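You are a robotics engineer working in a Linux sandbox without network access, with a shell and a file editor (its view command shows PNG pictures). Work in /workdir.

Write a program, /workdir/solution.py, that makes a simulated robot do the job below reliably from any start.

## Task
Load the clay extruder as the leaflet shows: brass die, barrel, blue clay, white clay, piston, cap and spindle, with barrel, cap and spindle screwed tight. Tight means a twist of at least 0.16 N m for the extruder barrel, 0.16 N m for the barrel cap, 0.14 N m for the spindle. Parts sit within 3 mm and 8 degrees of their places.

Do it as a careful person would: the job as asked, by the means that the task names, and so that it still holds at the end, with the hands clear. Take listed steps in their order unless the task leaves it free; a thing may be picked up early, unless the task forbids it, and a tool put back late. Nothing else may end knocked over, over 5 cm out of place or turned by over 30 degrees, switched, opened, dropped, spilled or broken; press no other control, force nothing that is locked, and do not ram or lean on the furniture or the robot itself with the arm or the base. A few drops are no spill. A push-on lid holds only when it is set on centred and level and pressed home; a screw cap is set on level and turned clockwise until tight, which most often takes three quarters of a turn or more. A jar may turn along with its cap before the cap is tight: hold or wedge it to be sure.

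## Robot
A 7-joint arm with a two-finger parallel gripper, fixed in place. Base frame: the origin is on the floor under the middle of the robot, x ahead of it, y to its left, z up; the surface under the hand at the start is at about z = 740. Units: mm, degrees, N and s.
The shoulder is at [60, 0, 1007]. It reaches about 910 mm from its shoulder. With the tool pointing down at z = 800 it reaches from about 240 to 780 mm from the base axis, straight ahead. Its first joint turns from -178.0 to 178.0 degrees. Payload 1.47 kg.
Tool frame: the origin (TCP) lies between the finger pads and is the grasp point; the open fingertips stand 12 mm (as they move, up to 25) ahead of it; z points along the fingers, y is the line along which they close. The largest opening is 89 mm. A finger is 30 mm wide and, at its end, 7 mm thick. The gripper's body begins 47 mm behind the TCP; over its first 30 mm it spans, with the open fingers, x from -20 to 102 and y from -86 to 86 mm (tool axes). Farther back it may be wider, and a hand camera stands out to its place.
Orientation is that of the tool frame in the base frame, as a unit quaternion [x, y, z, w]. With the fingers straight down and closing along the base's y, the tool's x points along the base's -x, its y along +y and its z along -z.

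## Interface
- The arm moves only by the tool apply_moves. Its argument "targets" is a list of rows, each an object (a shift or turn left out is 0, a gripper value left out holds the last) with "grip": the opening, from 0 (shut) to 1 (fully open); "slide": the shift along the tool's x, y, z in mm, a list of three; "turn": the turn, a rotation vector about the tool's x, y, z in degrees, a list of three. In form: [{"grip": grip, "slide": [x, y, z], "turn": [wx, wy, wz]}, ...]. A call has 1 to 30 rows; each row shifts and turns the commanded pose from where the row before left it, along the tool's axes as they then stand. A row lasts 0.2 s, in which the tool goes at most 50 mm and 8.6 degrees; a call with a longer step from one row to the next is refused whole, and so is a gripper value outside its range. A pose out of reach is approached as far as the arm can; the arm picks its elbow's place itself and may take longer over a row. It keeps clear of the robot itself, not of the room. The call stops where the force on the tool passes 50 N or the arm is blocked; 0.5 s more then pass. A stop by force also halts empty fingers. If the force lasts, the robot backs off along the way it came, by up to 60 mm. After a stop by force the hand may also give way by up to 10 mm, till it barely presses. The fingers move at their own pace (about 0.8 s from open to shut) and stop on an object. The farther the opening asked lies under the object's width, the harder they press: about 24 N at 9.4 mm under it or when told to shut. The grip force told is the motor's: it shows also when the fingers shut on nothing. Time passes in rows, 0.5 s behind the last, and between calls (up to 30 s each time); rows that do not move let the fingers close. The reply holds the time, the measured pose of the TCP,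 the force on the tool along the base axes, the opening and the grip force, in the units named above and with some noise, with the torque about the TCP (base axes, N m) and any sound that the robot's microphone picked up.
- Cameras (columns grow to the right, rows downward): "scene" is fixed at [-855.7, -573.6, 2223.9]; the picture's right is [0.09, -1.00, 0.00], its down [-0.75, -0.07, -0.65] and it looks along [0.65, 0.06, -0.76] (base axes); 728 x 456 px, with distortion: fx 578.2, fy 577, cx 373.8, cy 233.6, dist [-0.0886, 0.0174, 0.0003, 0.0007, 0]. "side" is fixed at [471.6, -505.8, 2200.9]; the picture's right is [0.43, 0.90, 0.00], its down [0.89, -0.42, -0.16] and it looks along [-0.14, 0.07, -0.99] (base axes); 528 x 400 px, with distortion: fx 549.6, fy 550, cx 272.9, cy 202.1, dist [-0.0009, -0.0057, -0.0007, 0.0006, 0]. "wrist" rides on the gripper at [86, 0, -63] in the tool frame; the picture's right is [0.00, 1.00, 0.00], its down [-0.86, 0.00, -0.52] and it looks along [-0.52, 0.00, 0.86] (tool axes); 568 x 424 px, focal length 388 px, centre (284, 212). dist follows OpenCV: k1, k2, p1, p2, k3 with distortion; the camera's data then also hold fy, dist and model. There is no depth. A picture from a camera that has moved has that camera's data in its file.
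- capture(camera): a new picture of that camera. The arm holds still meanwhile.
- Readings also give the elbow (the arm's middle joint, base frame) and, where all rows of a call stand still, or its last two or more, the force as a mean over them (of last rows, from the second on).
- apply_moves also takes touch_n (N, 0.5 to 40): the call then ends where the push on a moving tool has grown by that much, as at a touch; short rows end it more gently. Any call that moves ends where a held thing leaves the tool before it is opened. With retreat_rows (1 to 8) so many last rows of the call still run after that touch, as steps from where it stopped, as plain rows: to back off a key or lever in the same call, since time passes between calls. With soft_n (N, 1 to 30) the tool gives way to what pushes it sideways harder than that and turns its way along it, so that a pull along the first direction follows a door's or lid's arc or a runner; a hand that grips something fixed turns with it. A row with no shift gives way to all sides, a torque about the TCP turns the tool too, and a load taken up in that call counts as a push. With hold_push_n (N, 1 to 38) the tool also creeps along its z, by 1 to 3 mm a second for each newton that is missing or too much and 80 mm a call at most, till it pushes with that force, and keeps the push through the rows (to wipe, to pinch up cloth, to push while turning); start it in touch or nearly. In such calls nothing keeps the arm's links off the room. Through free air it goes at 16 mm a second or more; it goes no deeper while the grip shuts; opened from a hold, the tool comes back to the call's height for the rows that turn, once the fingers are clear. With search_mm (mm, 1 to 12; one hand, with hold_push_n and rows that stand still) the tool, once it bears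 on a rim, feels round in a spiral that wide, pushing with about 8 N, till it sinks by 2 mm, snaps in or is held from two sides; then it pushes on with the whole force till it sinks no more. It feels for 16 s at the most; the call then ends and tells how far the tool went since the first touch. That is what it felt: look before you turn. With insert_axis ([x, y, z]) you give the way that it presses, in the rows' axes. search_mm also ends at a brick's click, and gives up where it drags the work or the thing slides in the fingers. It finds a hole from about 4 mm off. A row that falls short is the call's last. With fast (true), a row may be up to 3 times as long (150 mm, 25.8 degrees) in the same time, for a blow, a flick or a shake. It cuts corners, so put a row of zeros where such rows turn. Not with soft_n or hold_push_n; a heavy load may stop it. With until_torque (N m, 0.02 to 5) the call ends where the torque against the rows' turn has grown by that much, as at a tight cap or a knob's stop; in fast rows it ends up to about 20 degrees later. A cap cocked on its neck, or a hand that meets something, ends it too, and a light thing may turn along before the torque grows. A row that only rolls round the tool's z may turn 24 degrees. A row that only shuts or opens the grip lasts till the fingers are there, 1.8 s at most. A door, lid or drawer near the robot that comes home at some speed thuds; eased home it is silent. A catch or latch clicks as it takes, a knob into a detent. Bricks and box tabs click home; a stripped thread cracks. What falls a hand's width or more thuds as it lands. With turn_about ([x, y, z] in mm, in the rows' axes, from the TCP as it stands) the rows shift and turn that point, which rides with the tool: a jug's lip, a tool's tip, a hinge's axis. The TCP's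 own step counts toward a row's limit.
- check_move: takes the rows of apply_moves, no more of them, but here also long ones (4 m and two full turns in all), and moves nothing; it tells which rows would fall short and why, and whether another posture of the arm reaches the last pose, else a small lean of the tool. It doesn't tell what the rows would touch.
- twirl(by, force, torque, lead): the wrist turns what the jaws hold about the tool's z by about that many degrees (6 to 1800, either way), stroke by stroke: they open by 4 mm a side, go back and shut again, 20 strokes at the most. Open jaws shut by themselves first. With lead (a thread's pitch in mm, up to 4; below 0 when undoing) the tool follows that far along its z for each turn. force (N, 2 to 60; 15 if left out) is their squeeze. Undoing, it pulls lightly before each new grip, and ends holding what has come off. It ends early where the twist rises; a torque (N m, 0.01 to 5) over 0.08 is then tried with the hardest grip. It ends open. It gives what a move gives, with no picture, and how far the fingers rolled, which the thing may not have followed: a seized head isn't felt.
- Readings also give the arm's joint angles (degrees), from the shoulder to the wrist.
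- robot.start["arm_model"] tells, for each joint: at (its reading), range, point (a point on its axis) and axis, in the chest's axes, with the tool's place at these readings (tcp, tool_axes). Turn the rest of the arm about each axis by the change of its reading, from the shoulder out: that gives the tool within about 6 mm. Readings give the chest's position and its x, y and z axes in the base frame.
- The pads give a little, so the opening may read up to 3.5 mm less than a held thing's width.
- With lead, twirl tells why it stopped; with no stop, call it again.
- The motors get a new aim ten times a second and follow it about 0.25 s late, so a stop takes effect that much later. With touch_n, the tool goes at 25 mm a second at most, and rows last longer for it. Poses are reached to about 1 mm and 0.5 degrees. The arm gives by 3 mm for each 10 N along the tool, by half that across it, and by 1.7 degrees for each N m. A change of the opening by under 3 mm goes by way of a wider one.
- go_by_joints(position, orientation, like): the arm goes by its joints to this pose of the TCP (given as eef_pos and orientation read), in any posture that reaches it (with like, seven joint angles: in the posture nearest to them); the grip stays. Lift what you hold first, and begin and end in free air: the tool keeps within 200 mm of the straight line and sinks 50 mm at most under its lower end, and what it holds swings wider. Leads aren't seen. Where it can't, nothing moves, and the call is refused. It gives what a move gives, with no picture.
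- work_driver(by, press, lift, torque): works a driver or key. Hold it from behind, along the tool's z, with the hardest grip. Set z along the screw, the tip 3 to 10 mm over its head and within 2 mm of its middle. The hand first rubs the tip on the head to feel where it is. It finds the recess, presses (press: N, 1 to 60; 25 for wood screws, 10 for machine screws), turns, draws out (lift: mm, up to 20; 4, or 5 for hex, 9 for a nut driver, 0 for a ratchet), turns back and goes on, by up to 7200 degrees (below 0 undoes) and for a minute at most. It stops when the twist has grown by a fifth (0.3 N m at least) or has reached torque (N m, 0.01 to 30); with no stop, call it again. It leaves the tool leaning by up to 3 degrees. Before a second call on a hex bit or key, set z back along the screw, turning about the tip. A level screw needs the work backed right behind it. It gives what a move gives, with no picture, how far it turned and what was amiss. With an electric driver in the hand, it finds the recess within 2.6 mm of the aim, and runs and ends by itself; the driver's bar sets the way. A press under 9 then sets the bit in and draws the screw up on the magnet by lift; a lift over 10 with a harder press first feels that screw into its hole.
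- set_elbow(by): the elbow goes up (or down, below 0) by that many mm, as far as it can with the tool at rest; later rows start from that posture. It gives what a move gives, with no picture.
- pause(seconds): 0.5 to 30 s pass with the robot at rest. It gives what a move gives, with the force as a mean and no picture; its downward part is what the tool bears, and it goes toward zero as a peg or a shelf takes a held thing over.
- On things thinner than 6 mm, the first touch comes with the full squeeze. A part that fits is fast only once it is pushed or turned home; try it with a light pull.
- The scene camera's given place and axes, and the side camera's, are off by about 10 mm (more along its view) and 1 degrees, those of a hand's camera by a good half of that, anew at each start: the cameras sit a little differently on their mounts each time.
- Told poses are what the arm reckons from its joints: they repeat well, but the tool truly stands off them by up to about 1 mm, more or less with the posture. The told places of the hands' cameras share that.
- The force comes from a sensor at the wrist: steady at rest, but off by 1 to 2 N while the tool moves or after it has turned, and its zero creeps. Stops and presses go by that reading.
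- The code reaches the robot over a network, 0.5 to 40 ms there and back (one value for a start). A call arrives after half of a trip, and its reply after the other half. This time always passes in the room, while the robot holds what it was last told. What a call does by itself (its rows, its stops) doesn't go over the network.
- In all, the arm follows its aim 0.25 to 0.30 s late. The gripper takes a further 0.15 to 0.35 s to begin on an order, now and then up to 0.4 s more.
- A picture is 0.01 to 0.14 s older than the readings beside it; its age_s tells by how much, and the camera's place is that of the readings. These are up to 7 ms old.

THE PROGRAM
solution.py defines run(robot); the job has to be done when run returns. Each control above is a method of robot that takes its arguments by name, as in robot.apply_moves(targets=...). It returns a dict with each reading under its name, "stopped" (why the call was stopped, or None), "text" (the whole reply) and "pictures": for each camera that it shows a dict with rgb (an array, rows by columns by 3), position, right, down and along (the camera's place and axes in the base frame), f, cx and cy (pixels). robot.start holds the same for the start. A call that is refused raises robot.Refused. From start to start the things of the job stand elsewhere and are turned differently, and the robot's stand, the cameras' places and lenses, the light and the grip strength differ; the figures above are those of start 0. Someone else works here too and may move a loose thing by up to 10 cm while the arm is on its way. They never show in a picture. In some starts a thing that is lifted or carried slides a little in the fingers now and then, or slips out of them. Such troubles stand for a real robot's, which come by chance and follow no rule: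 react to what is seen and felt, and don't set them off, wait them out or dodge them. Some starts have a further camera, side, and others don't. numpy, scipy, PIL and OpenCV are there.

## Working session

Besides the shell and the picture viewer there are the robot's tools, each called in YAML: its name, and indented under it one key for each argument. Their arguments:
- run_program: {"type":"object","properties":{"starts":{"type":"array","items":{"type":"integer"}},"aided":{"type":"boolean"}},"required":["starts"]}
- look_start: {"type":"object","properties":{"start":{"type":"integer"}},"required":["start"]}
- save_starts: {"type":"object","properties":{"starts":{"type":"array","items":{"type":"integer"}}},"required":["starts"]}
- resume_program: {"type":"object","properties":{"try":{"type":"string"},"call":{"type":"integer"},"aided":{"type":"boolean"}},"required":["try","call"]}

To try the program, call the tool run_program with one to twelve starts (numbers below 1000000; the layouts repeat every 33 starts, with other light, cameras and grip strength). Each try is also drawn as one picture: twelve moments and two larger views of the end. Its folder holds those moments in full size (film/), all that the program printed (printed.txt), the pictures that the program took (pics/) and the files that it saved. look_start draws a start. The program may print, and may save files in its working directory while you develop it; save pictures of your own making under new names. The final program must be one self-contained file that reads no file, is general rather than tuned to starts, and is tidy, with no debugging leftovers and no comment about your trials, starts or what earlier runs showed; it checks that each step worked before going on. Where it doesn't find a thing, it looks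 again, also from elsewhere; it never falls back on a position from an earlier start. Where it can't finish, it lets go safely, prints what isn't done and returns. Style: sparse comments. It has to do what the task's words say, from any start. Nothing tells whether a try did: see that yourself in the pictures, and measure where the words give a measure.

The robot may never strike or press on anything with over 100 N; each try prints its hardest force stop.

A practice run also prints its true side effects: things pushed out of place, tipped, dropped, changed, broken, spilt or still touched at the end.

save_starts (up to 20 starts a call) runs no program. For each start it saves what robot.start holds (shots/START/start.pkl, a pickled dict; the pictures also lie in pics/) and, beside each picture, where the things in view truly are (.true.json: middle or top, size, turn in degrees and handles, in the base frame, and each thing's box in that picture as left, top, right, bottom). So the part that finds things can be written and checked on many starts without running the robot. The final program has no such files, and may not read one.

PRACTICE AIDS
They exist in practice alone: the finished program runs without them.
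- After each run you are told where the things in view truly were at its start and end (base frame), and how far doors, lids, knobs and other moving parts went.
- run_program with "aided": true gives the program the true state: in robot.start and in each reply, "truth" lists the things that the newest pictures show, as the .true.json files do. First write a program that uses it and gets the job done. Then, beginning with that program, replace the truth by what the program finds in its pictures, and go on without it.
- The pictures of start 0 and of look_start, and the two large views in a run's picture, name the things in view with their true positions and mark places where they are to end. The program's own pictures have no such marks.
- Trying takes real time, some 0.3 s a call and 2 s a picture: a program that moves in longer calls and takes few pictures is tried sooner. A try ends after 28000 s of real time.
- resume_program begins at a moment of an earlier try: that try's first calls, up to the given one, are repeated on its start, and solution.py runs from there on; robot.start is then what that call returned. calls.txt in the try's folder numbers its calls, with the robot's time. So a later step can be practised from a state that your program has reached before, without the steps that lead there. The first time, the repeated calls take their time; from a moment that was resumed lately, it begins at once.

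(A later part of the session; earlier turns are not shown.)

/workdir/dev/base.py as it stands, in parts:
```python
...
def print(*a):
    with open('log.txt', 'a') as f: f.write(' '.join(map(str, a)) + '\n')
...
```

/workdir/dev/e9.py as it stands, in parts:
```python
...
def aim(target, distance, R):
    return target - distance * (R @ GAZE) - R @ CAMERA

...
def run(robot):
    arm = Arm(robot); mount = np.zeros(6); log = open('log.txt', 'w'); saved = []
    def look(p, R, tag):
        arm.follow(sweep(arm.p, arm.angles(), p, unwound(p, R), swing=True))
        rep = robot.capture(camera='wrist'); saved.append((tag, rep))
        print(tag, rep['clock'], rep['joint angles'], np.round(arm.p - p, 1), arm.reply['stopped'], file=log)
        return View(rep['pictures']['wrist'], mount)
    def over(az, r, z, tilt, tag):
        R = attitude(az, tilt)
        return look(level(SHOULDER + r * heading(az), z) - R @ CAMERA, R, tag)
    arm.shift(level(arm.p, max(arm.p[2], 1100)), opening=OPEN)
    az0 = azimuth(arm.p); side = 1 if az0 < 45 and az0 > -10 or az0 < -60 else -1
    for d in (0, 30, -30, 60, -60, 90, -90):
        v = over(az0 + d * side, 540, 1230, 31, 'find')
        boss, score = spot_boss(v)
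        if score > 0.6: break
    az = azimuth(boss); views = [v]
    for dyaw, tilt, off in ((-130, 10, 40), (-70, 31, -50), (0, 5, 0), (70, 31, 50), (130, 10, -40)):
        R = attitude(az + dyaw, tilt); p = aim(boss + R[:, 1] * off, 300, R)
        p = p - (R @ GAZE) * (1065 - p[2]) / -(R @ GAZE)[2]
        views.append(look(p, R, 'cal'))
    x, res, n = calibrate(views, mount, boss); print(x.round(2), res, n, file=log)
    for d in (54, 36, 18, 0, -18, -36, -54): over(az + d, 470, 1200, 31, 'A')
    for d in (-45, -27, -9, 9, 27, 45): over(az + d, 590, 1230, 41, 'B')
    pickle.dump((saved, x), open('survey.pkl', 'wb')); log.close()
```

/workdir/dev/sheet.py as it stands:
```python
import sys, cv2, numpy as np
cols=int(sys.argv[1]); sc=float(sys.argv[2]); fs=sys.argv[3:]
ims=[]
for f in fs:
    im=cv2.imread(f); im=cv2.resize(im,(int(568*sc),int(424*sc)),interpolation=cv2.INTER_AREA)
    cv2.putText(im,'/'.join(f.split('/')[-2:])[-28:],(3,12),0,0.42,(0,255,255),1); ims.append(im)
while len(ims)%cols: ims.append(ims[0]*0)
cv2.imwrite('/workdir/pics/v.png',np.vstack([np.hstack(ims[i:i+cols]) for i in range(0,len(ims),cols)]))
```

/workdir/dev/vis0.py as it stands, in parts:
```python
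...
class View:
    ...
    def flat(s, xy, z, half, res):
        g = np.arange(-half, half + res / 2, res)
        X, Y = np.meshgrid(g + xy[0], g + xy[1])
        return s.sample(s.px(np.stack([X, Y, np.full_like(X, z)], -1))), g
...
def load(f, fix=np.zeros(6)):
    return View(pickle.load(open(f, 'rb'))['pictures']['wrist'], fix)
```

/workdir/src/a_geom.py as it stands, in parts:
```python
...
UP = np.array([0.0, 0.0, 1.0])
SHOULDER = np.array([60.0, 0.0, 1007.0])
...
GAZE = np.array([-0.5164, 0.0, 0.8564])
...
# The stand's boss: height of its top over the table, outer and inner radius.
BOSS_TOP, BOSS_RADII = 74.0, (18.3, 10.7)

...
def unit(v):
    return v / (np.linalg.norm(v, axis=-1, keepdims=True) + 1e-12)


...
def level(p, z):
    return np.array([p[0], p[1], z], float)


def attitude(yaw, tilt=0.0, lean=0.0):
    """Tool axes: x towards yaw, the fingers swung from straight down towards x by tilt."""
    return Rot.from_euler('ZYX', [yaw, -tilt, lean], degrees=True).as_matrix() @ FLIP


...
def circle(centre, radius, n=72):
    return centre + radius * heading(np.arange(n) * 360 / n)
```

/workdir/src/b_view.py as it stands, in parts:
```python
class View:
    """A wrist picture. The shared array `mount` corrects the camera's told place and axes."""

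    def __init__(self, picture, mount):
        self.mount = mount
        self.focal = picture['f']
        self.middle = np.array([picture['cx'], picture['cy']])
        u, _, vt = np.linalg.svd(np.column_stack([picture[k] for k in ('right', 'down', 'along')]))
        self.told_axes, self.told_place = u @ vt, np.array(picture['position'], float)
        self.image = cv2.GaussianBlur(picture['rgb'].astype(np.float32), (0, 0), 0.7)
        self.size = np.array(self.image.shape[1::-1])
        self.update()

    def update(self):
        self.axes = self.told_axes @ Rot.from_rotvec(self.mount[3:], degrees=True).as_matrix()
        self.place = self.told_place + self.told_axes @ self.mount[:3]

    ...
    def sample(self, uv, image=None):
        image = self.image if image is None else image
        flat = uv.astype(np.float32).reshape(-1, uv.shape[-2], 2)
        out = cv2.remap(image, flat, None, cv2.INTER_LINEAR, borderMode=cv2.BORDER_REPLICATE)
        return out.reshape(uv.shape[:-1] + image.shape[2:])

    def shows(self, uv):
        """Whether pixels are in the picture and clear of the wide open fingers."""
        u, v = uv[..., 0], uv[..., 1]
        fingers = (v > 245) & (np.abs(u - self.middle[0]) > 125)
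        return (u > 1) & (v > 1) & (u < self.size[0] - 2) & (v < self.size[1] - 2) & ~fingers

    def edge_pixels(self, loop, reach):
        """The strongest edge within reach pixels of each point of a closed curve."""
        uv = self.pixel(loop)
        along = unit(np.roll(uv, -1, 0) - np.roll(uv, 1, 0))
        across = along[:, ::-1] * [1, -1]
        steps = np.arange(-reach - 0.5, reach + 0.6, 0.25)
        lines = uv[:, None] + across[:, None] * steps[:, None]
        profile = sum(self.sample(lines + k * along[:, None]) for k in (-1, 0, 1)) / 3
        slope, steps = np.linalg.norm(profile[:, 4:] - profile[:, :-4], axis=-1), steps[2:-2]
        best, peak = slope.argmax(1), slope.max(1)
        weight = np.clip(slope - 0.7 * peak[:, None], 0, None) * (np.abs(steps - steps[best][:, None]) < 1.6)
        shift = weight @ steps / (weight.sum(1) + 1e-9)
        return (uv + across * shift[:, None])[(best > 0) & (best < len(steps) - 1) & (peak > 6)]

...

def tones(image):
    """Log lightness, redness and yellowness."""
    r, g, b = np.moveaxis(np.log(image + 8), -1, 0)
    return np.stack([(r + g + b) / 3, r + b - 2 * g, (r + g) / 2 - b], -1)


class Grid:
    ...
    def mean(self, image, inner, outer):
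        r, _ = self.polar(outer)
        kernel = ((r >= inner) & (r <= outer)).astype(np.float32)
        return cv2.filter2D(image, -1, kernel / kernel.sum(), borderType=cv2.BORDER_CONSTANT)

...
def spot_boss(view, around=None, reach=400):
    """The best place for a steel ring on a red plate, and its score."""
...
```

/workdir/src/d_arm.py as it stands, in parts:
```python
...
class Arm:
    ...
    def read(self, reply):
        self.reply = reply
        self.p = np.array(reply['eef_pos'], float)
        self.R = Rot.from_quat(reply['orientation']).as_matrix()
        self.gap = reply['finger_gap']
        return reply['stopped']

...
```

run_program:
  starts: [0,3,21]
  aided: true

```text
start 0: the program crashed; ended at 6 s after 3 calls; force stops 0; side effects: none; picture: runs/013_start0/film.png
truly, at the start (base frame, mm): brass die middle [545.0, -170.0, 774.0], turned -123.0 degrees; blue clay slug middle [147.0, -578.0, 753.0], turned 19.0 degrees; white clay slug middle [264.0, -420.0, 753.0], turned 57.0 degrees; piston middle [652.0, -251.0, 751.0], turned -67.0 degrees; extruder barrel middle [538.0, -466.0, 792.0], turned -28.0 degrees; barrel cap middle [295.0, -258.0, 755.0], turned -50.0 degrees; spindle middle [361.0, -171.0, 763.0], turned 138.0 degrees; black die middle [518.0, -212.0, 774.0], turned -123.0 degrees; leaflet middle [200.0, -740.0, 873.0], turned -136.0 degrees; die rack middle [532.0, -191.0, 758.0], turned -123.0 degrees
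truly, at the end (base frame, mm): brass die middle [545.0, -170.0, 774.0], turned -123.0 degrees; blue clay slug middle [147.0, -578.0, 753.0], turned 19.0 degrees; white clay slug middle [264.0, -420.0, 753.0], turned 57.0 degrees; piston middle [652.0, -251.0, 751.0], turned -67.0 degrees; extruder barrel middle [538.0, -466.0, 792.0], turned -28.0 degrees; barrel cap middle [295.0, -258.0, 755.0], turned -50.0 degrees; spindle middle [361.0, -171.0, 763.0], turned 138.0 degrees
Traceback (most recent call last):
  File "solution.py", line 295, in run
    v = over(az0 + d * side, 540, 1230, 31, 'find')
  File "solution.py", line 291, in over
    return look(level(SHOULDER + r * heading(az), z) - R @ CAMERA, R, tag)
  File "solution.py", line 287, in look
    print(tag, rep['clock'], rep['joint angles'], np.round(arm.p - p, 1), arm.reply['stopped'], file=log)
               ~~~^^^^^^^^^
KeyError: 'clock'

start 3: the program crashed; ended at 4 s after 3 calls; force stops 0; side effects: none; picture: runs/013_start3/film.png
truly, at the start (base frame, mm): brass die middle [472.0, -338.0, 774.0], turned -139.0 degrees; blue clay slug middle [35.0, -544.0, 753.0], turned 145.0 degrees; white clay slug middle [183.0, -535.0, 753.0], turned -32.0 degrees; piston middle [305.0, -277.0, 751.0], turned 100.0 degrees; extruder barrel middle [74.0, -467.0, 792.0], turned 148.0 degrees; barrel cap middle [479.0, -559.0, 755.0], turned -17.0 degrees; spindle middle [123.0, -604.0, 763.0], turned 130.0 degrees
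truly, at the end (base frame, mm): brass die middle [472.0, -338.0, 774.0], turned -139.0 degrees; blue clay slug middle [35.0, -544.0, 753.0], turned 145.0 degrees; white clay slug middle [183.0, -535.0, 753.0], turned -32.0 degrees; piston middle [305.0, -277.0, 751.0], turned 100.0 degrees; extruder barrel middle [74.0, -467.0, 792.0], turned 148.0 degrees; barrel cap middle [479.0, -559.0, 755.0], turned -17.0 degrees; spindle middle [123.0, -604.0, 763.0], turned 130.0 degrees
Traceback (most recent call last):
  File "solution.py", line 295, in run
    v = over(az0 + d * side, 540, 1230, 31, 'find')
  File "solution.py", line 291, in over
    return look(level(SHOULDER + r * heading(az), z) - R @ CAMERA, R, tag)
  File "solution.py", line 287, in look
    print(tag, rep['clock'], rep['joint angles'], np.round(arm.p - p, 1), arm.reply['stopped'], file=log)
               ~~~^^^^^^^^^
KeyError: 'clock'

start 21: the program crashed; ended at 7 s after 3 calls; force stops 0; side effects: none; picture: runs/013_start21/film.png
truly, at the start (base frame, mm): brass die middle [410.0, 752.0, 774.0], turned -57.0 degrees; blue clay slug middle [578.0, 194.0, 753.0], turned -116.0 degrees; white clay slug middle [383.0, 445.0, 753.0], turned 109.0 degrees; piston middle [445.0, 508.0, 751.0], turned -142.0 degrees; extruder barrel middle [540.0, 363.0, 792.0], turned 28.0 degrees; barrel cap middle [736.0, 151.0, 755.0], turned 39.0 degrees; spindle middle [266.0, 557.0, 763.0], turned -104.0 degrees; leaflet middle [821.0, 345.0, 873.0], turned -39.0 degrees
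truly, at the end (base frame, mm): brass die middle [410.0, 752.0, 774.0], turned -57.0 degrees; blue clay slug middle [578.0, 194.0, 753.0], turned -116.0 degrees; white clay slug middle [383.0, 445.0, 753.0], turned 109.0 degrees; piston middle [445.0, 508.0, 751.0], turned -142.0 degrees; extruder barrel middle [540.0, 363.0, 792.0], turned 28.0 degrees; barrel cap middle [736.0, 151.0, 755.0], turned 39.0 degrees; spindle middle [266.0, 557.0, 763.0], turned -104.0 degrees
Traceback (most recent call last):
  File "solution.py", line 295, in run
    v = over(az0 + d * side, 540, 1230, 31, 'find')
  File "solution.py", line 291, in over
    return look(level(SHOULDER + r * heading(az), z) - R @ CAMERA, R, tag)
  File "solution.py", line 287, in look
    print(tag, rep['clock'], rep['joint angles'], np.round(arm.p - p, 1), arm.reply['stopped'], file=log)
               ~~~^^^^^^^^^
KeyError: 'clock'
```

```bash
cd /workdir/src; sed -i "s/print(tag, rep\['clock'\], rep\['joint angles'\]/print(tag, arm.reply['clock'], arm.reply['joint angles']/" ../dev/e9.py; cat a_geom.py b_view.py d_arm.py ../dev/e9.py > ../solution.py
```

```text
(no output)
```

run_program:
  starts: [0,21]
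  aided: true

```text
start 0: the program ran to its end; ended at 44 s after 39 calls; force stops 0; side effects: none; picture: runs/014_start0/film.png
truly, at the start (base frame, mm): brass die middle [545.0, -170.0, 774.0], turned -123.0 degrees; blue clay slug middle [147.0, -578.0, 753.0], turned 19.0 degrees; white clay slug middle [264.0, -420.0, 753.0], turned 57.0 degrees; piston middle [652.0, -251.0, 751.0], turned -67.0 degrees; extruder barrel middle [538.0, -466.0, 792.0], turned -28.0 degrees; barrel cap middle [295.0, -258.0, 755.0], turned -50.0 degrees; spindle middle [361.0, -171.0, 763.0], turned 138.0 degrees; black die middle [518.0, -212.0, 774.0], turned -123.0 degrees; leaflet middle [200.0, -740.0, 873.0], turned -136.0 degrees; die rack middle [532.0, -191.0, 758.0], turned -123.0 degrees
truly, at the end (base frame, mm): brass die middle [545.0, -170.0, 774.0], turned -123.0 degrees; blue clay slug middle [147.0, -578.0, 753.0], turned 19.0 degrees; white clay slug middle [264.0, -420.0, 753.0], turned 57.0 degrees; piston middle [652.0, -251.0, 751.0], turned -67.0 degrees; extruder barrel middle [538.0, -466.0, 792.0], turned -28.0 degrees; barrel cap middle [295.0, -258.0, 755.0], turned -50.0 degrees; spindle middle [361.0, -171.0, 763.0], turned 138.0 degrees; steel die middle [573.0, -128.0, 774.0], turned -123.0 degrees; black die middle [518.0, -212.0, 774.0], turned -123.0 degrees; die rack middle [532.0, -191.0, 758.0], turned -123.0 degrees; slip tub middle [824.0, -223.0, 783.0], turned -135.0 degrees

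start 21: the program ran to its end; ended at 46 s after 39 calls; force stops 0; side effects: none; picture: runs/014_start21/film.png
truly, at the start (base frame, mm): brass die middle [410.0, 752.0, 774.0], turned -57.0 degrees; blue clay slug middle [578.0, 194.0, 753.0], turned -116.0 degrees; white clay slug middle [383.0, 445.0, 753.0], turned 109.0 degrees; piston middle [445.0, 508.0, 751.0], turned -142.0 degrees; extruder barrel middle [540.0, 363.0, 792.0], turned 28.0 degrees; barrel cap middle [736.0, 151.0, 755.0], turned 39.0 degrees; spindle middle [266.0, 557.0, 763.0], turned -104.0 degrees; leaflet middle [821.0, 345.0, 873.0], turned -39.0 degrees
truly, at the end (base frame, mm): brass die middle [410.0, 752.0, 774.0], turned -57.0 degrees; blue clay slug middle [578.0, 194.0, 753.0], turned -116.0 degrees; white clay slug middle [383.0, 445.0, 753.0], turned 109.0 degrees; piston middle [445.0, 508.0, 751.0], turned -142.0 degrees; extruder barrel middle [540.0, 363.0, 792.0], turned 28.0 degrees; barrel cap middle [736.0, 151.0, 755.0], turned 39.0 degrees; spindle middle [266.0, 557.0, 763.0], turned -104.0 degrees
```

```bash
cd /workdir; cat runs/014_start*/log.txt; python3 dev/sheet.py 5 0.66 runs/014_start21/pics/*wrist.png
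```

```text
find 5.4 [-48.9, -18.8, -9.3, 120.7, -4.9, 47.2, 3.6] [ 0.4 -0.5  0.1] None
cal 9.9 [-63.3, -12.8, 9.1, 113.3, -5.8, 85.8, 131.6] [-0.5 -0.7  0.4] None
cal 12.6 [-52.3, -1.2, 17.3, 107.0, -31.4, 76.4, 98.2] [ 0.2  1.5 -0.5] None
cal 15.7 [-56.9, 5.2, 1.5, 95.9, 0.0, 73.8, 0.2] [-0.9 -0.2  0.4] None
cal 18.7 [-62.1, -0.9, -13.6, 106.4, 31.4, 77.0, -98.1] [-0.4  0.1  1. ] None
cal 21.3 [-51.5, -12.6, -5.5, 113.4, 6.3, 85.8, -132.5] [-0.1 -0.1 -1.1] None
[ 7.3800e+00  5.5000e+00 -5.3700e+00  2.7000e-01  3.9000e-01  5.0000e-02
  3.0611e+02 -3.7190e+02  8.1378e+02  1.8530e+01  1.0440e+01] 0.1723352954168882 6
A 24.9 [-46.6, -41.2, 34.1, 134.7, 35.6, 53.5, -26.5] [ 0.1 -0.3  0.7] None
A 26.2 [-58.8, -39.1, 30.4, 135.2, 31.1, 51.2, -23.6] [0.1 0.1 0.6] None
A 27.4 [-69.9, -37.0, 25.6, 135.7, 25.3, 49.1, -19.1] [-0.2 -0.1  0.6] None
A 28.8 [-81.3, -35.3, 20.8, 135.9, 19.9, 47.6, -15.1] [ 0.1 -0.1  0.7] None
A 30.1 [-92.4, -34.4, 15.5, 136.8, 14.7, 45.8, -10.8] [0.4 0.2 0.1] None
A 31.6 [-103.1, -33.4, 9.4, 136.7, 9.0, 45.6, -7.3] [-0.5  0.6  0.5] None
A 32.8 [-114.9, -32.9, 4.5, 136.9, 4.6, 45.1, -3.2] [ 0.7  0.1 -0.6] None
B 35.0 [-109.0, -10.4, 8.3, 119.9, 2.3, 29.6, -1.4] [ 0.3 -0.5 -0.9] None
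B 37.2 [-100.8, -11.0, 17.3, 119.9, 6.9, 30.0, -4.8] [-1.   0.4  0.4] None
B 38.8 [-92.3, -11.8, 26.4, 120.2, 10.7, 29.5, -7.9] [ 0.3  0.9 -0.8] None
B 40.2 [-80.4, -12.2, 31.9, 119.5, 12.7, 30.2, -8.5] [ 0.  -1.5  1. ] None
B 42.4 [-71.3, -13.8, 39.9, 119.5, 18.2, 31.0, -12.8] [-0.4 -0.1  0.8] None
B 43.8 [-60.9, -15.7, 46.6, 119.4, 23.2, 31.7, -16.6] [-0.5  0.8 -0. ] None
find 5.8 [24.4, -19.1, 11.5, 120.7, 6.2, 47.2, -4.4] [0.4 0.3 0.9] None
cal 10.3 [31.7, 30.8, 24.9, 60.3, -19.2, 98.5, 137.6] [-1.   0.6 -0.3] None
cal 13.1 [52.6, 45.7, 19.5, 41.9, -45.1, 94.0, 88.1] [-0.2 -0.7  0. ] None
cal 15.8 [41.5, 55.2, 29.2, 22.9, -29.9, 93.3, 25.6] [-20.1   1.3  -1.9] None
cal 19.0 [8.0, 51.9, 55.5, 45.1, -11.7, 86.1, -70.0] [-0.1  0.1  0.7] None
cal 21.7 [11.0, 39.7, 58.3, 59.8, -23.8, 99.8, -114.8] [ 1.2 -1.1 -0.3] None
[-5.1200e+00 -5.2300e+00  1.1820e+01 -9.6000e-01  7.7000e-01 -1.0000e-02
  5.1304e+02  4.4966e+02  8.1049e+02  1.8420e+01  1.0490e+01] 0.26251978233570966 6
A 26.1 [41.1, -48.1, 40.9, 133.7, 46.3, 60.2, -34.6] [-0.2 -0.9  0.6] None
A 27.5 [28.9, -44.3, 38.1, 133.8, 41.0, 57.1, -30.4] [-0.3 -0.3  0.1] None
A 28.8 [17.3, -41.4, 34.5, 134.8, 36.1, 53.3, -27.3] [0.4 0.8 0.4] None
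A 30.1 [6.6, -38.7, 29.5, 135.4, 30.1, 50.8, -22.8] [ 0.2 -1.  -0.3] None
A 32.1 [-5.1, -36.8, 25.5, 135.7, 24.8, 48.9, -18.7] [-0.3  1.8  0.7] None
A 33.7 [-16.7, -35.4, 20.6, 136.2, 19.6, 47.4, -15.2] [-0.3 -0.4  0.1] None
A 35.0 [-26.7, -34.0, 14.0, 136.5, 14.1, 46.3, -10.7] [-0.6  0.1 -0.6] None
B 37.2 [-25.0, -11.3, 23.4, 120.0, 8.9, 29.4, -6.3] [ 0.7 -1.  -0.2] None
B 38.8 [-17.7, -12.7, 33.3, 119.9, 14.2, 30.2, -9.7] [-0.6 -0.5  0.4] None
B 40.4 [-6.6, -13.5, 39.6, 119.4, 17.1, 31.0, -12.1] [ 0.2  0.1 -0.5] None
B 41.9 [5.4, -15.3, 44.7, 119.6, 22.5, 31.5, -15.8] [-0.5 -1.1  0.5] None
B 44.1 [14.9, -16.9, 52.1, 118.6, 26.7, 32.8, -18.9] [ 1.3  1.  -0.3] None
B 45.7 [26.6, -20.4, 57.0, 118.6, 33.1, 34.2, -23.0] [-0.7 -0.2 -0.6] None
```

View /workdir/pics/v.png

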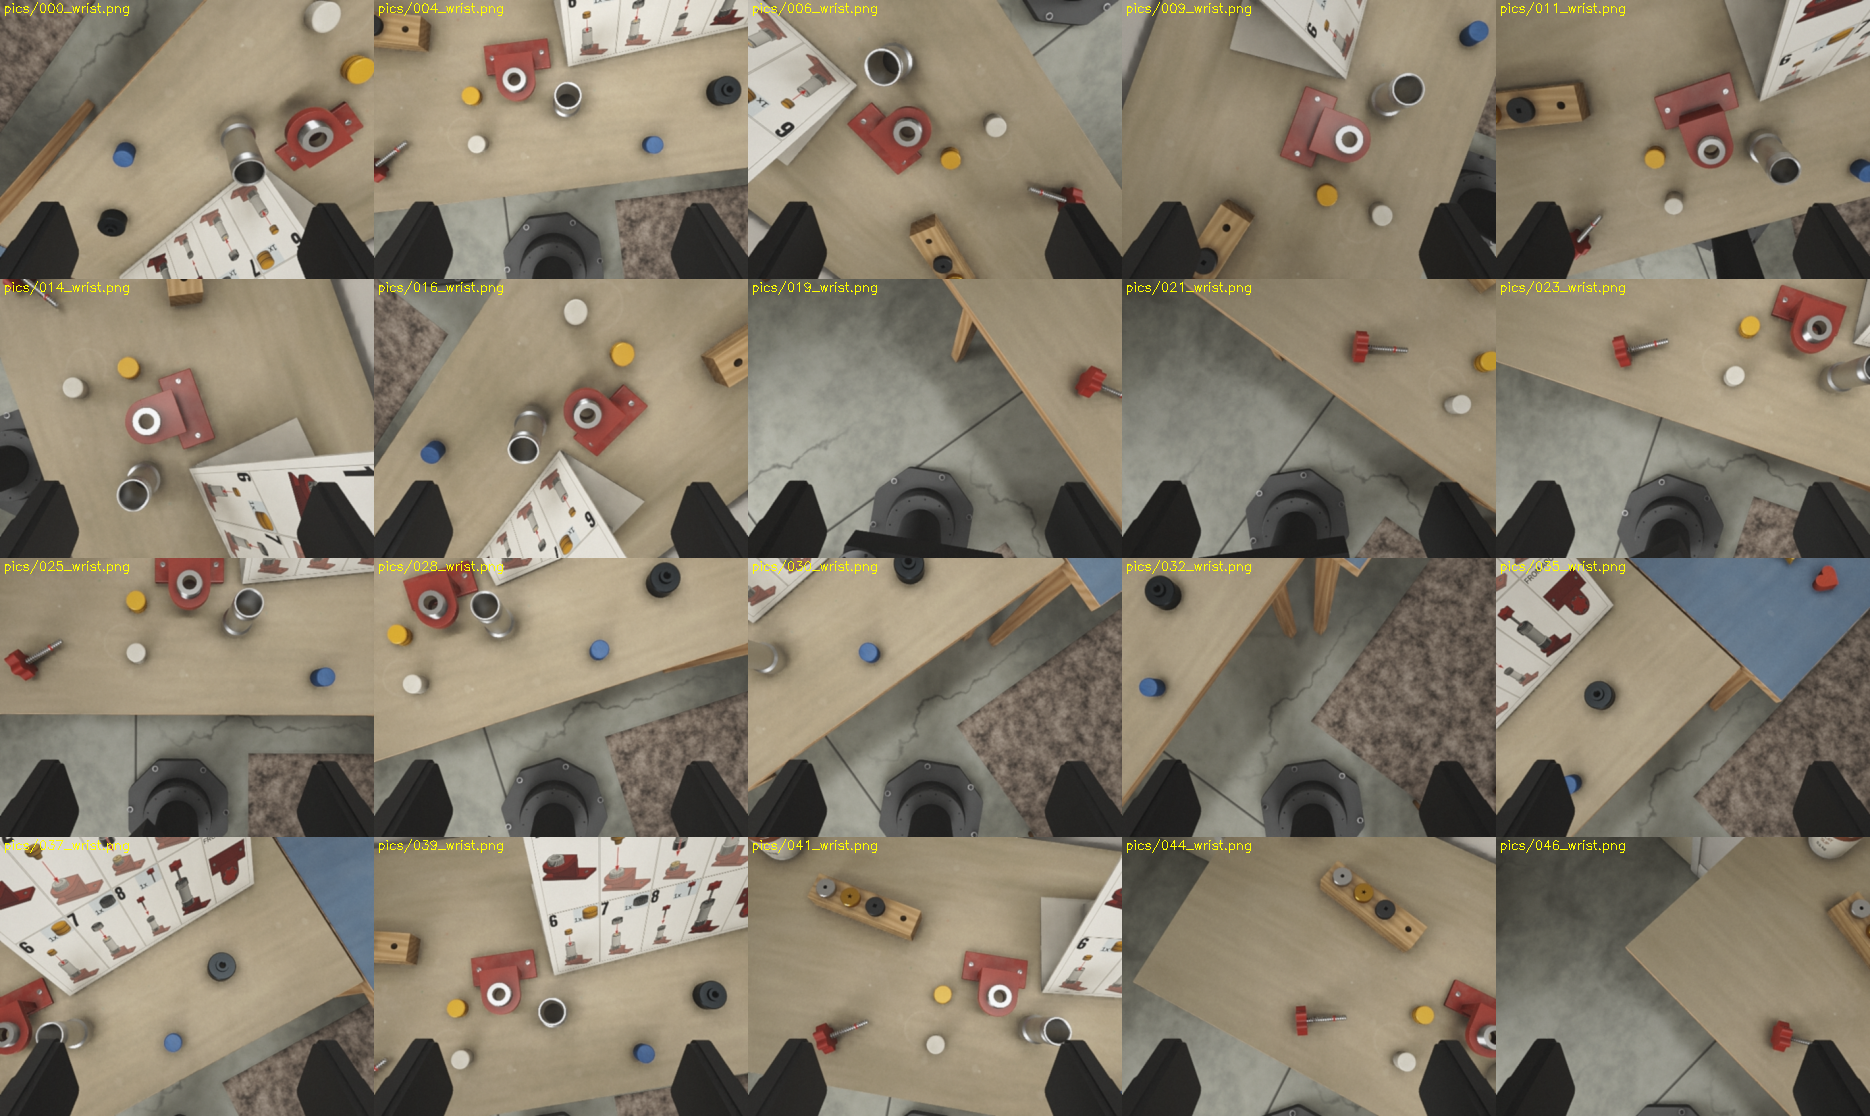

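```bash
cd /workdir/src; python3 - <<'E'
s=open('b_view.py').read()
i=s.index("    def edge_pixels("); j=s.index("def tones(")
s=s[:i]+'''    def match(self, points, tangents, shifts, blur):
        """For each shift of a curve, how much of it lies on edges of its direction, and how much is in view."""
        if blur not in self.fields:
            self.fields[blur] = edge_field(self.image, blur)
        middle = points + shifts.mean(0)
        tx, ty = unit(self.pixel(middle + 0.5 * tangents) - self.pixel(middle)).T
        uv = self.pixel(points + shifts[:, None])
        field, seen = self.sample(uv, self.fields[blur]), self.shows(uv)
        return ((field[..., 0] * (ty * ty - tx * tx) - field[..., 1] * 2 * tx * ty) * seen).sum(1), seen.sum(1)


def edge_field(image, blur=0):
    """Edge direction as a doubled angle, of length near 1 on clear edges of either polarity."""
    gx = cv2.Sobel(image, cv2.CV_32F, 1, 0) / 8
    gy = cv2.Sobel(image, cv2.CV_32F, 0, 1) / 8
    field = np.stack([(gx * gx - gy * gy).sum(-1), (2 * gx * gy).sum(-1)], -1)
    energy = (gx * gx + gy * gy).sum(-1)
    if blur:
        energy = cv2.dilate(energy, np.ones((5, 5), np.uint8))
    field /= (energy + 4 + (0.03 * image.mean(-1)) ** 2)[..., None]
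    return cv2.GaussianBlur(field, (0, 0), blur) * max(1, blur) ** 0.75 if blur else field


'''+s[j:]
s=s.replace('''    def __init__(self, picture, mount):
        self.mount = mount
''','''    def __init__(self, picture, mount, wide=True):
        self.mount, self.wide, self.fields = mount, wide, {}
''')
s=s.replace("fingers = (v > 245) & (np.abs(u - self.middle[0]) > 125)","fingers = (v > 265) & (np.abs(u - self.middle[0]) > 125) & self.wide")
s=s.replace('''        out = cv2.remap(image, flat, None, cv2.INTER_LINEAR, borderMode=cv2.BORDER_REPLICATE)
        return out.reshape''','''        out = [cv2.remap(image, flat[i:i + 30000], None, cv2.INTER_LINEAR, borderMode=cv2.BORDER_REPLICATE)
               for i in range(0, len(flat), 30000)]
        return np.concatenate(out).reshape''')
s+='''
class Shape:
    """A body of stacked cylinders (from, to, radius), with further circles (height, radius) on it."""

    def __init__(self, tubes, marks=()):
        self.tubes = tubes
        self.rings = [(h, r) for *ends, r in tubes for h in ends] + list(marks)

    def outline(self, foot, axis, eye):
        """Points and tangents of the edges that can be seen from eye."""
        side = unit(np.cross(axis, eye - foot))
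        front = np.cross(side, axis)
        points, tangents = [], []
        for h, r in self.rings:
            out = circle(0, 1, int(2.5 * r) + 4)[:, :2] @ [front, side]
            points.append(foot + h * axis + r * out)
            tangents.append(np.cross(axis, out))
        for low, high, r in self.tubes:
            c = r / max((eye - foot) @ front, 1e-6)
            for sign in (-1, 1) if c < 0.8 else ():
                heights = np.arange(low + 1, high, 2.5)[:, None]
                points.append(foot + heights * axis + r * (c * front + sign * np.sqrt(1 - c * c) * side))
                tangents.append(np.tile(axis, (len(heights), 1)))
        points, tangents = np.vstack(points), np.vstack(tangents)
        rays = (points - foot)[:, None] + unit(eye - points)[:, None] * np.geomspace(1, 120, 24)[:, None]
        h = rays @ axis
        r = np.linalg.norm(rays - h[..., None] * axis, axis=-1)
        hidden = np.any([(h > low + 0.1) & (h < high - 0.1) & (r < radius - 0.1) for low, high, radius in self.tubes], (0, 2))
        return points[~hidden], tangents[~hidden]

    def score(self, views, foot, axis, shifts=np.zeros((1, 3)), blur=0.7):
        hits, seen, least = 0, 0, 0
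        for view in views:
            points, tangents = self.outline(foot, axis, view.place)
            hit, count = view.match(points, tangents, shifts, blur)
            hits, seen, least = hits + hit, seen + count, max(least, 0.8 * len(points))
        return hits / np.maximum(seen, least)

    def locate(self, views, foot, axis, reach, directions=np.eye(3)[:2]):
        """The best place for the foot within reach along the directions, and the score there."""
        pixel = min(np.linalg.norm(view.place - foot) / view.focal for view in views)
        for blur, half, step in ((2.0, reach, 2 * pixel), (0.7, 2.5 * pixel, 0.6 * pixel), (0.7, 0.6 * pixel, 0.15 * pixel)):
            shifts = lattice(half, step, len(directions)) @ directions
            scores = self.score(views, foot, axis, shifts, blur)
            foot = foot + shifts[scores.argmax()]
        return foot, float(scores.max())


def lattice(half, step, dimensions=2):
    count = int(np.ceil(half / step))
    return np.stack(np.meshgrid(*[np.arange(-count, count + 1) * step] * dimensions), -1).reshape(-1, dimensions)


BOSS = Shape([(-0.5, 0, BOSS_RADII[0])], [(0, BOSS_RADII[1])])


def calibrate(views, mount, boss):
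    """Fits the camera's mount and the boss's place to where each view shows the boss."""
    sights = []
    for view in views:
        centre, score = spot_boss(view, boss, 25)
        if score > 0.5:
            centre, _ = BOSS.locate([view], centre, UP, 2)
            sights.append((view, view.pixel(centre)))

    def errors(x):
        mount[:] = x[:6]
        out = [x[:3] / 7, x[3:6] / 0.6]
        for view, uv in sights:
            view.update()
            distance = np.linalg.norm(view.place - boss)
            out.append((view.pixel(level(x[6:], boss[2])) - uv) * distance / view.focal / (0.3 + distance / 700))
        return np.concatenate(out)

    x = least_squares(errors, np.append(mount, boss[:2]), loss='soft_l1', f_scale=2).x
    errors(x)
    for view in views:
        view.update()
    return level(x[6:], boss[2]), len(sights)

'''
open('b_view.py','w').write(s)
s=open('a_geom.py').read().replace('(18.3, 10.7)','(18.5, 10.5)'); open('a_geom.py','w').write(s)
E
cat > ../dev/t2.py <<'E'
import glob,pickle,sys
exec(open('../src/a_geom.py').read()+open('../src/b_view.py').read())
np.set_printoptions(suppress=True,precision=2)
def check(views,boss,mount):
    b,n=calibrate(views,mount,boss)
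    print(mount,b,n,[tuple((BOSS.locate([v],b,UP,3)[0]-b)[:2].round(1).tolist()) for v in views])
mount=np.zeros(6)
V=[View(pickle.load(open('../runs/005_start0/s%d.pkl'%k,'rb'))['pictures']['wrist'],mount) for k in range(12)]
check(V,np.array([310,-370,814.]),mount)
for k in (0,21):
    saved,x=pickle.load(open('../runs/014_start%d/survey.pkl'%k,'rb')); mount=np.zeros(6)
    V=[View(r['pictures']['wrist'],mount) for t,r in saved]
    check(V[:6],level(x[6:],814),mount)
    calibrate(V,mount,level(x[6:],814)); print(mount)
    T={t['name']:t for _,r in saved for t in r['truth']}
    for n,sh in (('blue clay slug',Shape([(0,27,16)])),('white clay slug',Shape([(0,27,16)])),('piston',Shape([(0,22,16)])),('barrel cap',Shape([(0,22,26),(22,30,11.5)],[(30,6)]))):
        c=level(T[n]['centre'],740); f,s=sh.locate(V,c,UP,6); print('  ',n,f-c,round(s,2))
E
cd ../dev; time python3 t2.py
```

```text
[ 7.33  4.98 -3.14  0.    0.27 -0.64] [ 306.32 -371.71  814.  ] 12 [(0.2, 0.8), (1.2, -0.1), (0.0, 0.3), (0.7, 0.4), (-0.1, 0.5), (0.0, 0.3), (-0.4, -0.1), (0.1, -0.5), (0.0, 0.2), (-0.1, -0.7), (0.0, -0.8), (-0.4, -1.2)]
[ 7.72  3.61 -4.08 -0.03  0.33  0.01] [ 306.03 -371.98  814.  ] 6 [(0.0, 0.2), (0.3, 0.3), (0.4, -0.1), (-0.3, -0.4), (0.1, 0.0), (-0.1, 0.1)]
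[ 7.42  3.71 -4.2  -0.01  0.37  0.02]
   blue clay slug [-1.91  0.18  0.  ] 0.47
   white clay slug [-2.2   0.17  0.  ] 0.42
   piston [-2.38 -0.77  0.  ] 0.42
   barrel cap [-0.79 -0.47  0.  ] 0.42
[-1.9  -0.83  8.88 -0.35  0.25  0.06] [512.96 449.74 814.  ] 6 [(0.0, 0.5), (-0.1, -1.0), (-0.4, 0.4), (-0.1, 0.3), (0.7, -1.0), (-0.3, 0.4)]
[-0.66  0.13  9.82 -0.18  0.06 -0.32]
   blue clay slug [0.33 0.16 0.  ] 0.52
   white clay slug [0.  0.3 0. ] 0.44
   piston [-0.47  0.78  0.  ] 0.48
   barrel cap [0.  1.4 0. ] 0.44
real	0m7.549s
user	0m7.055s
sys	0m0.375s
```

```bash
cd /workdir/src; sed -i 's| \* distance / view.focal / (0.3 + distance / 700))| / 1.0)|; /distance = np.linalg.norm(view.place - boss)/d' b_view.py; sed -i 's|- uv) / 1.0)|- uv))|; s|out.append((view.pixel(level(x\[6:\], boss\[2\])) - uv))|out.append(view.pixel(level(x[6:], boss[2])) - uv)|' b_view.py; grep -n "out.append" b_view.py
python3 - <<'E'
s=open('../dev/e9.py').read()
i=s.index('def calibrate'); j=s.index('def run')
s=s[:i]+s[j:]
i=s.index('    for dyaw')
s=s[:i]+'''    for dyaw, tilt, off in ((-140, 10, 40), (-70, 31, -50), (70, 31, 50), (140, 10, -40)):
        R = attitude(az + dyaw, tilt); p = aim(boss + R[:, 1] * off, 300, R)
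        p = p - (R @ GAZE) * (1065 - p[2]) / -(R @ GAZE)[2]
        views.append(look(p, R, 'cal'))
    boss, n = calibrate(views, mount, boss); print(mount.round(2), boss, n, file=log)
    r = np.linalg.norm((boss - SHOULDER)[:2]); step = np.degrees(185 / r)
    for d in (2, 1, 0, -1, -2): over(az + d * step, np.clip(r - 20, 470, 600), 1210, 31, 'A')
    for d in (-2.5, -1.5, -.5, .5, 1.5, 2.5): over(az + d * step * .85, np.clip(r + 70, 560, 660), 1230, 47, 'B')
    pickle.dump((saved, boss), open('survey.pkl', 'wb')); log.close()
'''
open('../dev/e9.py','w').write(s)
E
cat a_geom.py b_view.py d_arm.py ../dev/e9.py > ../solution.py
```

```text
186:            out.append(view.pixel(level(x[6:], boss[2])) - uv)
```

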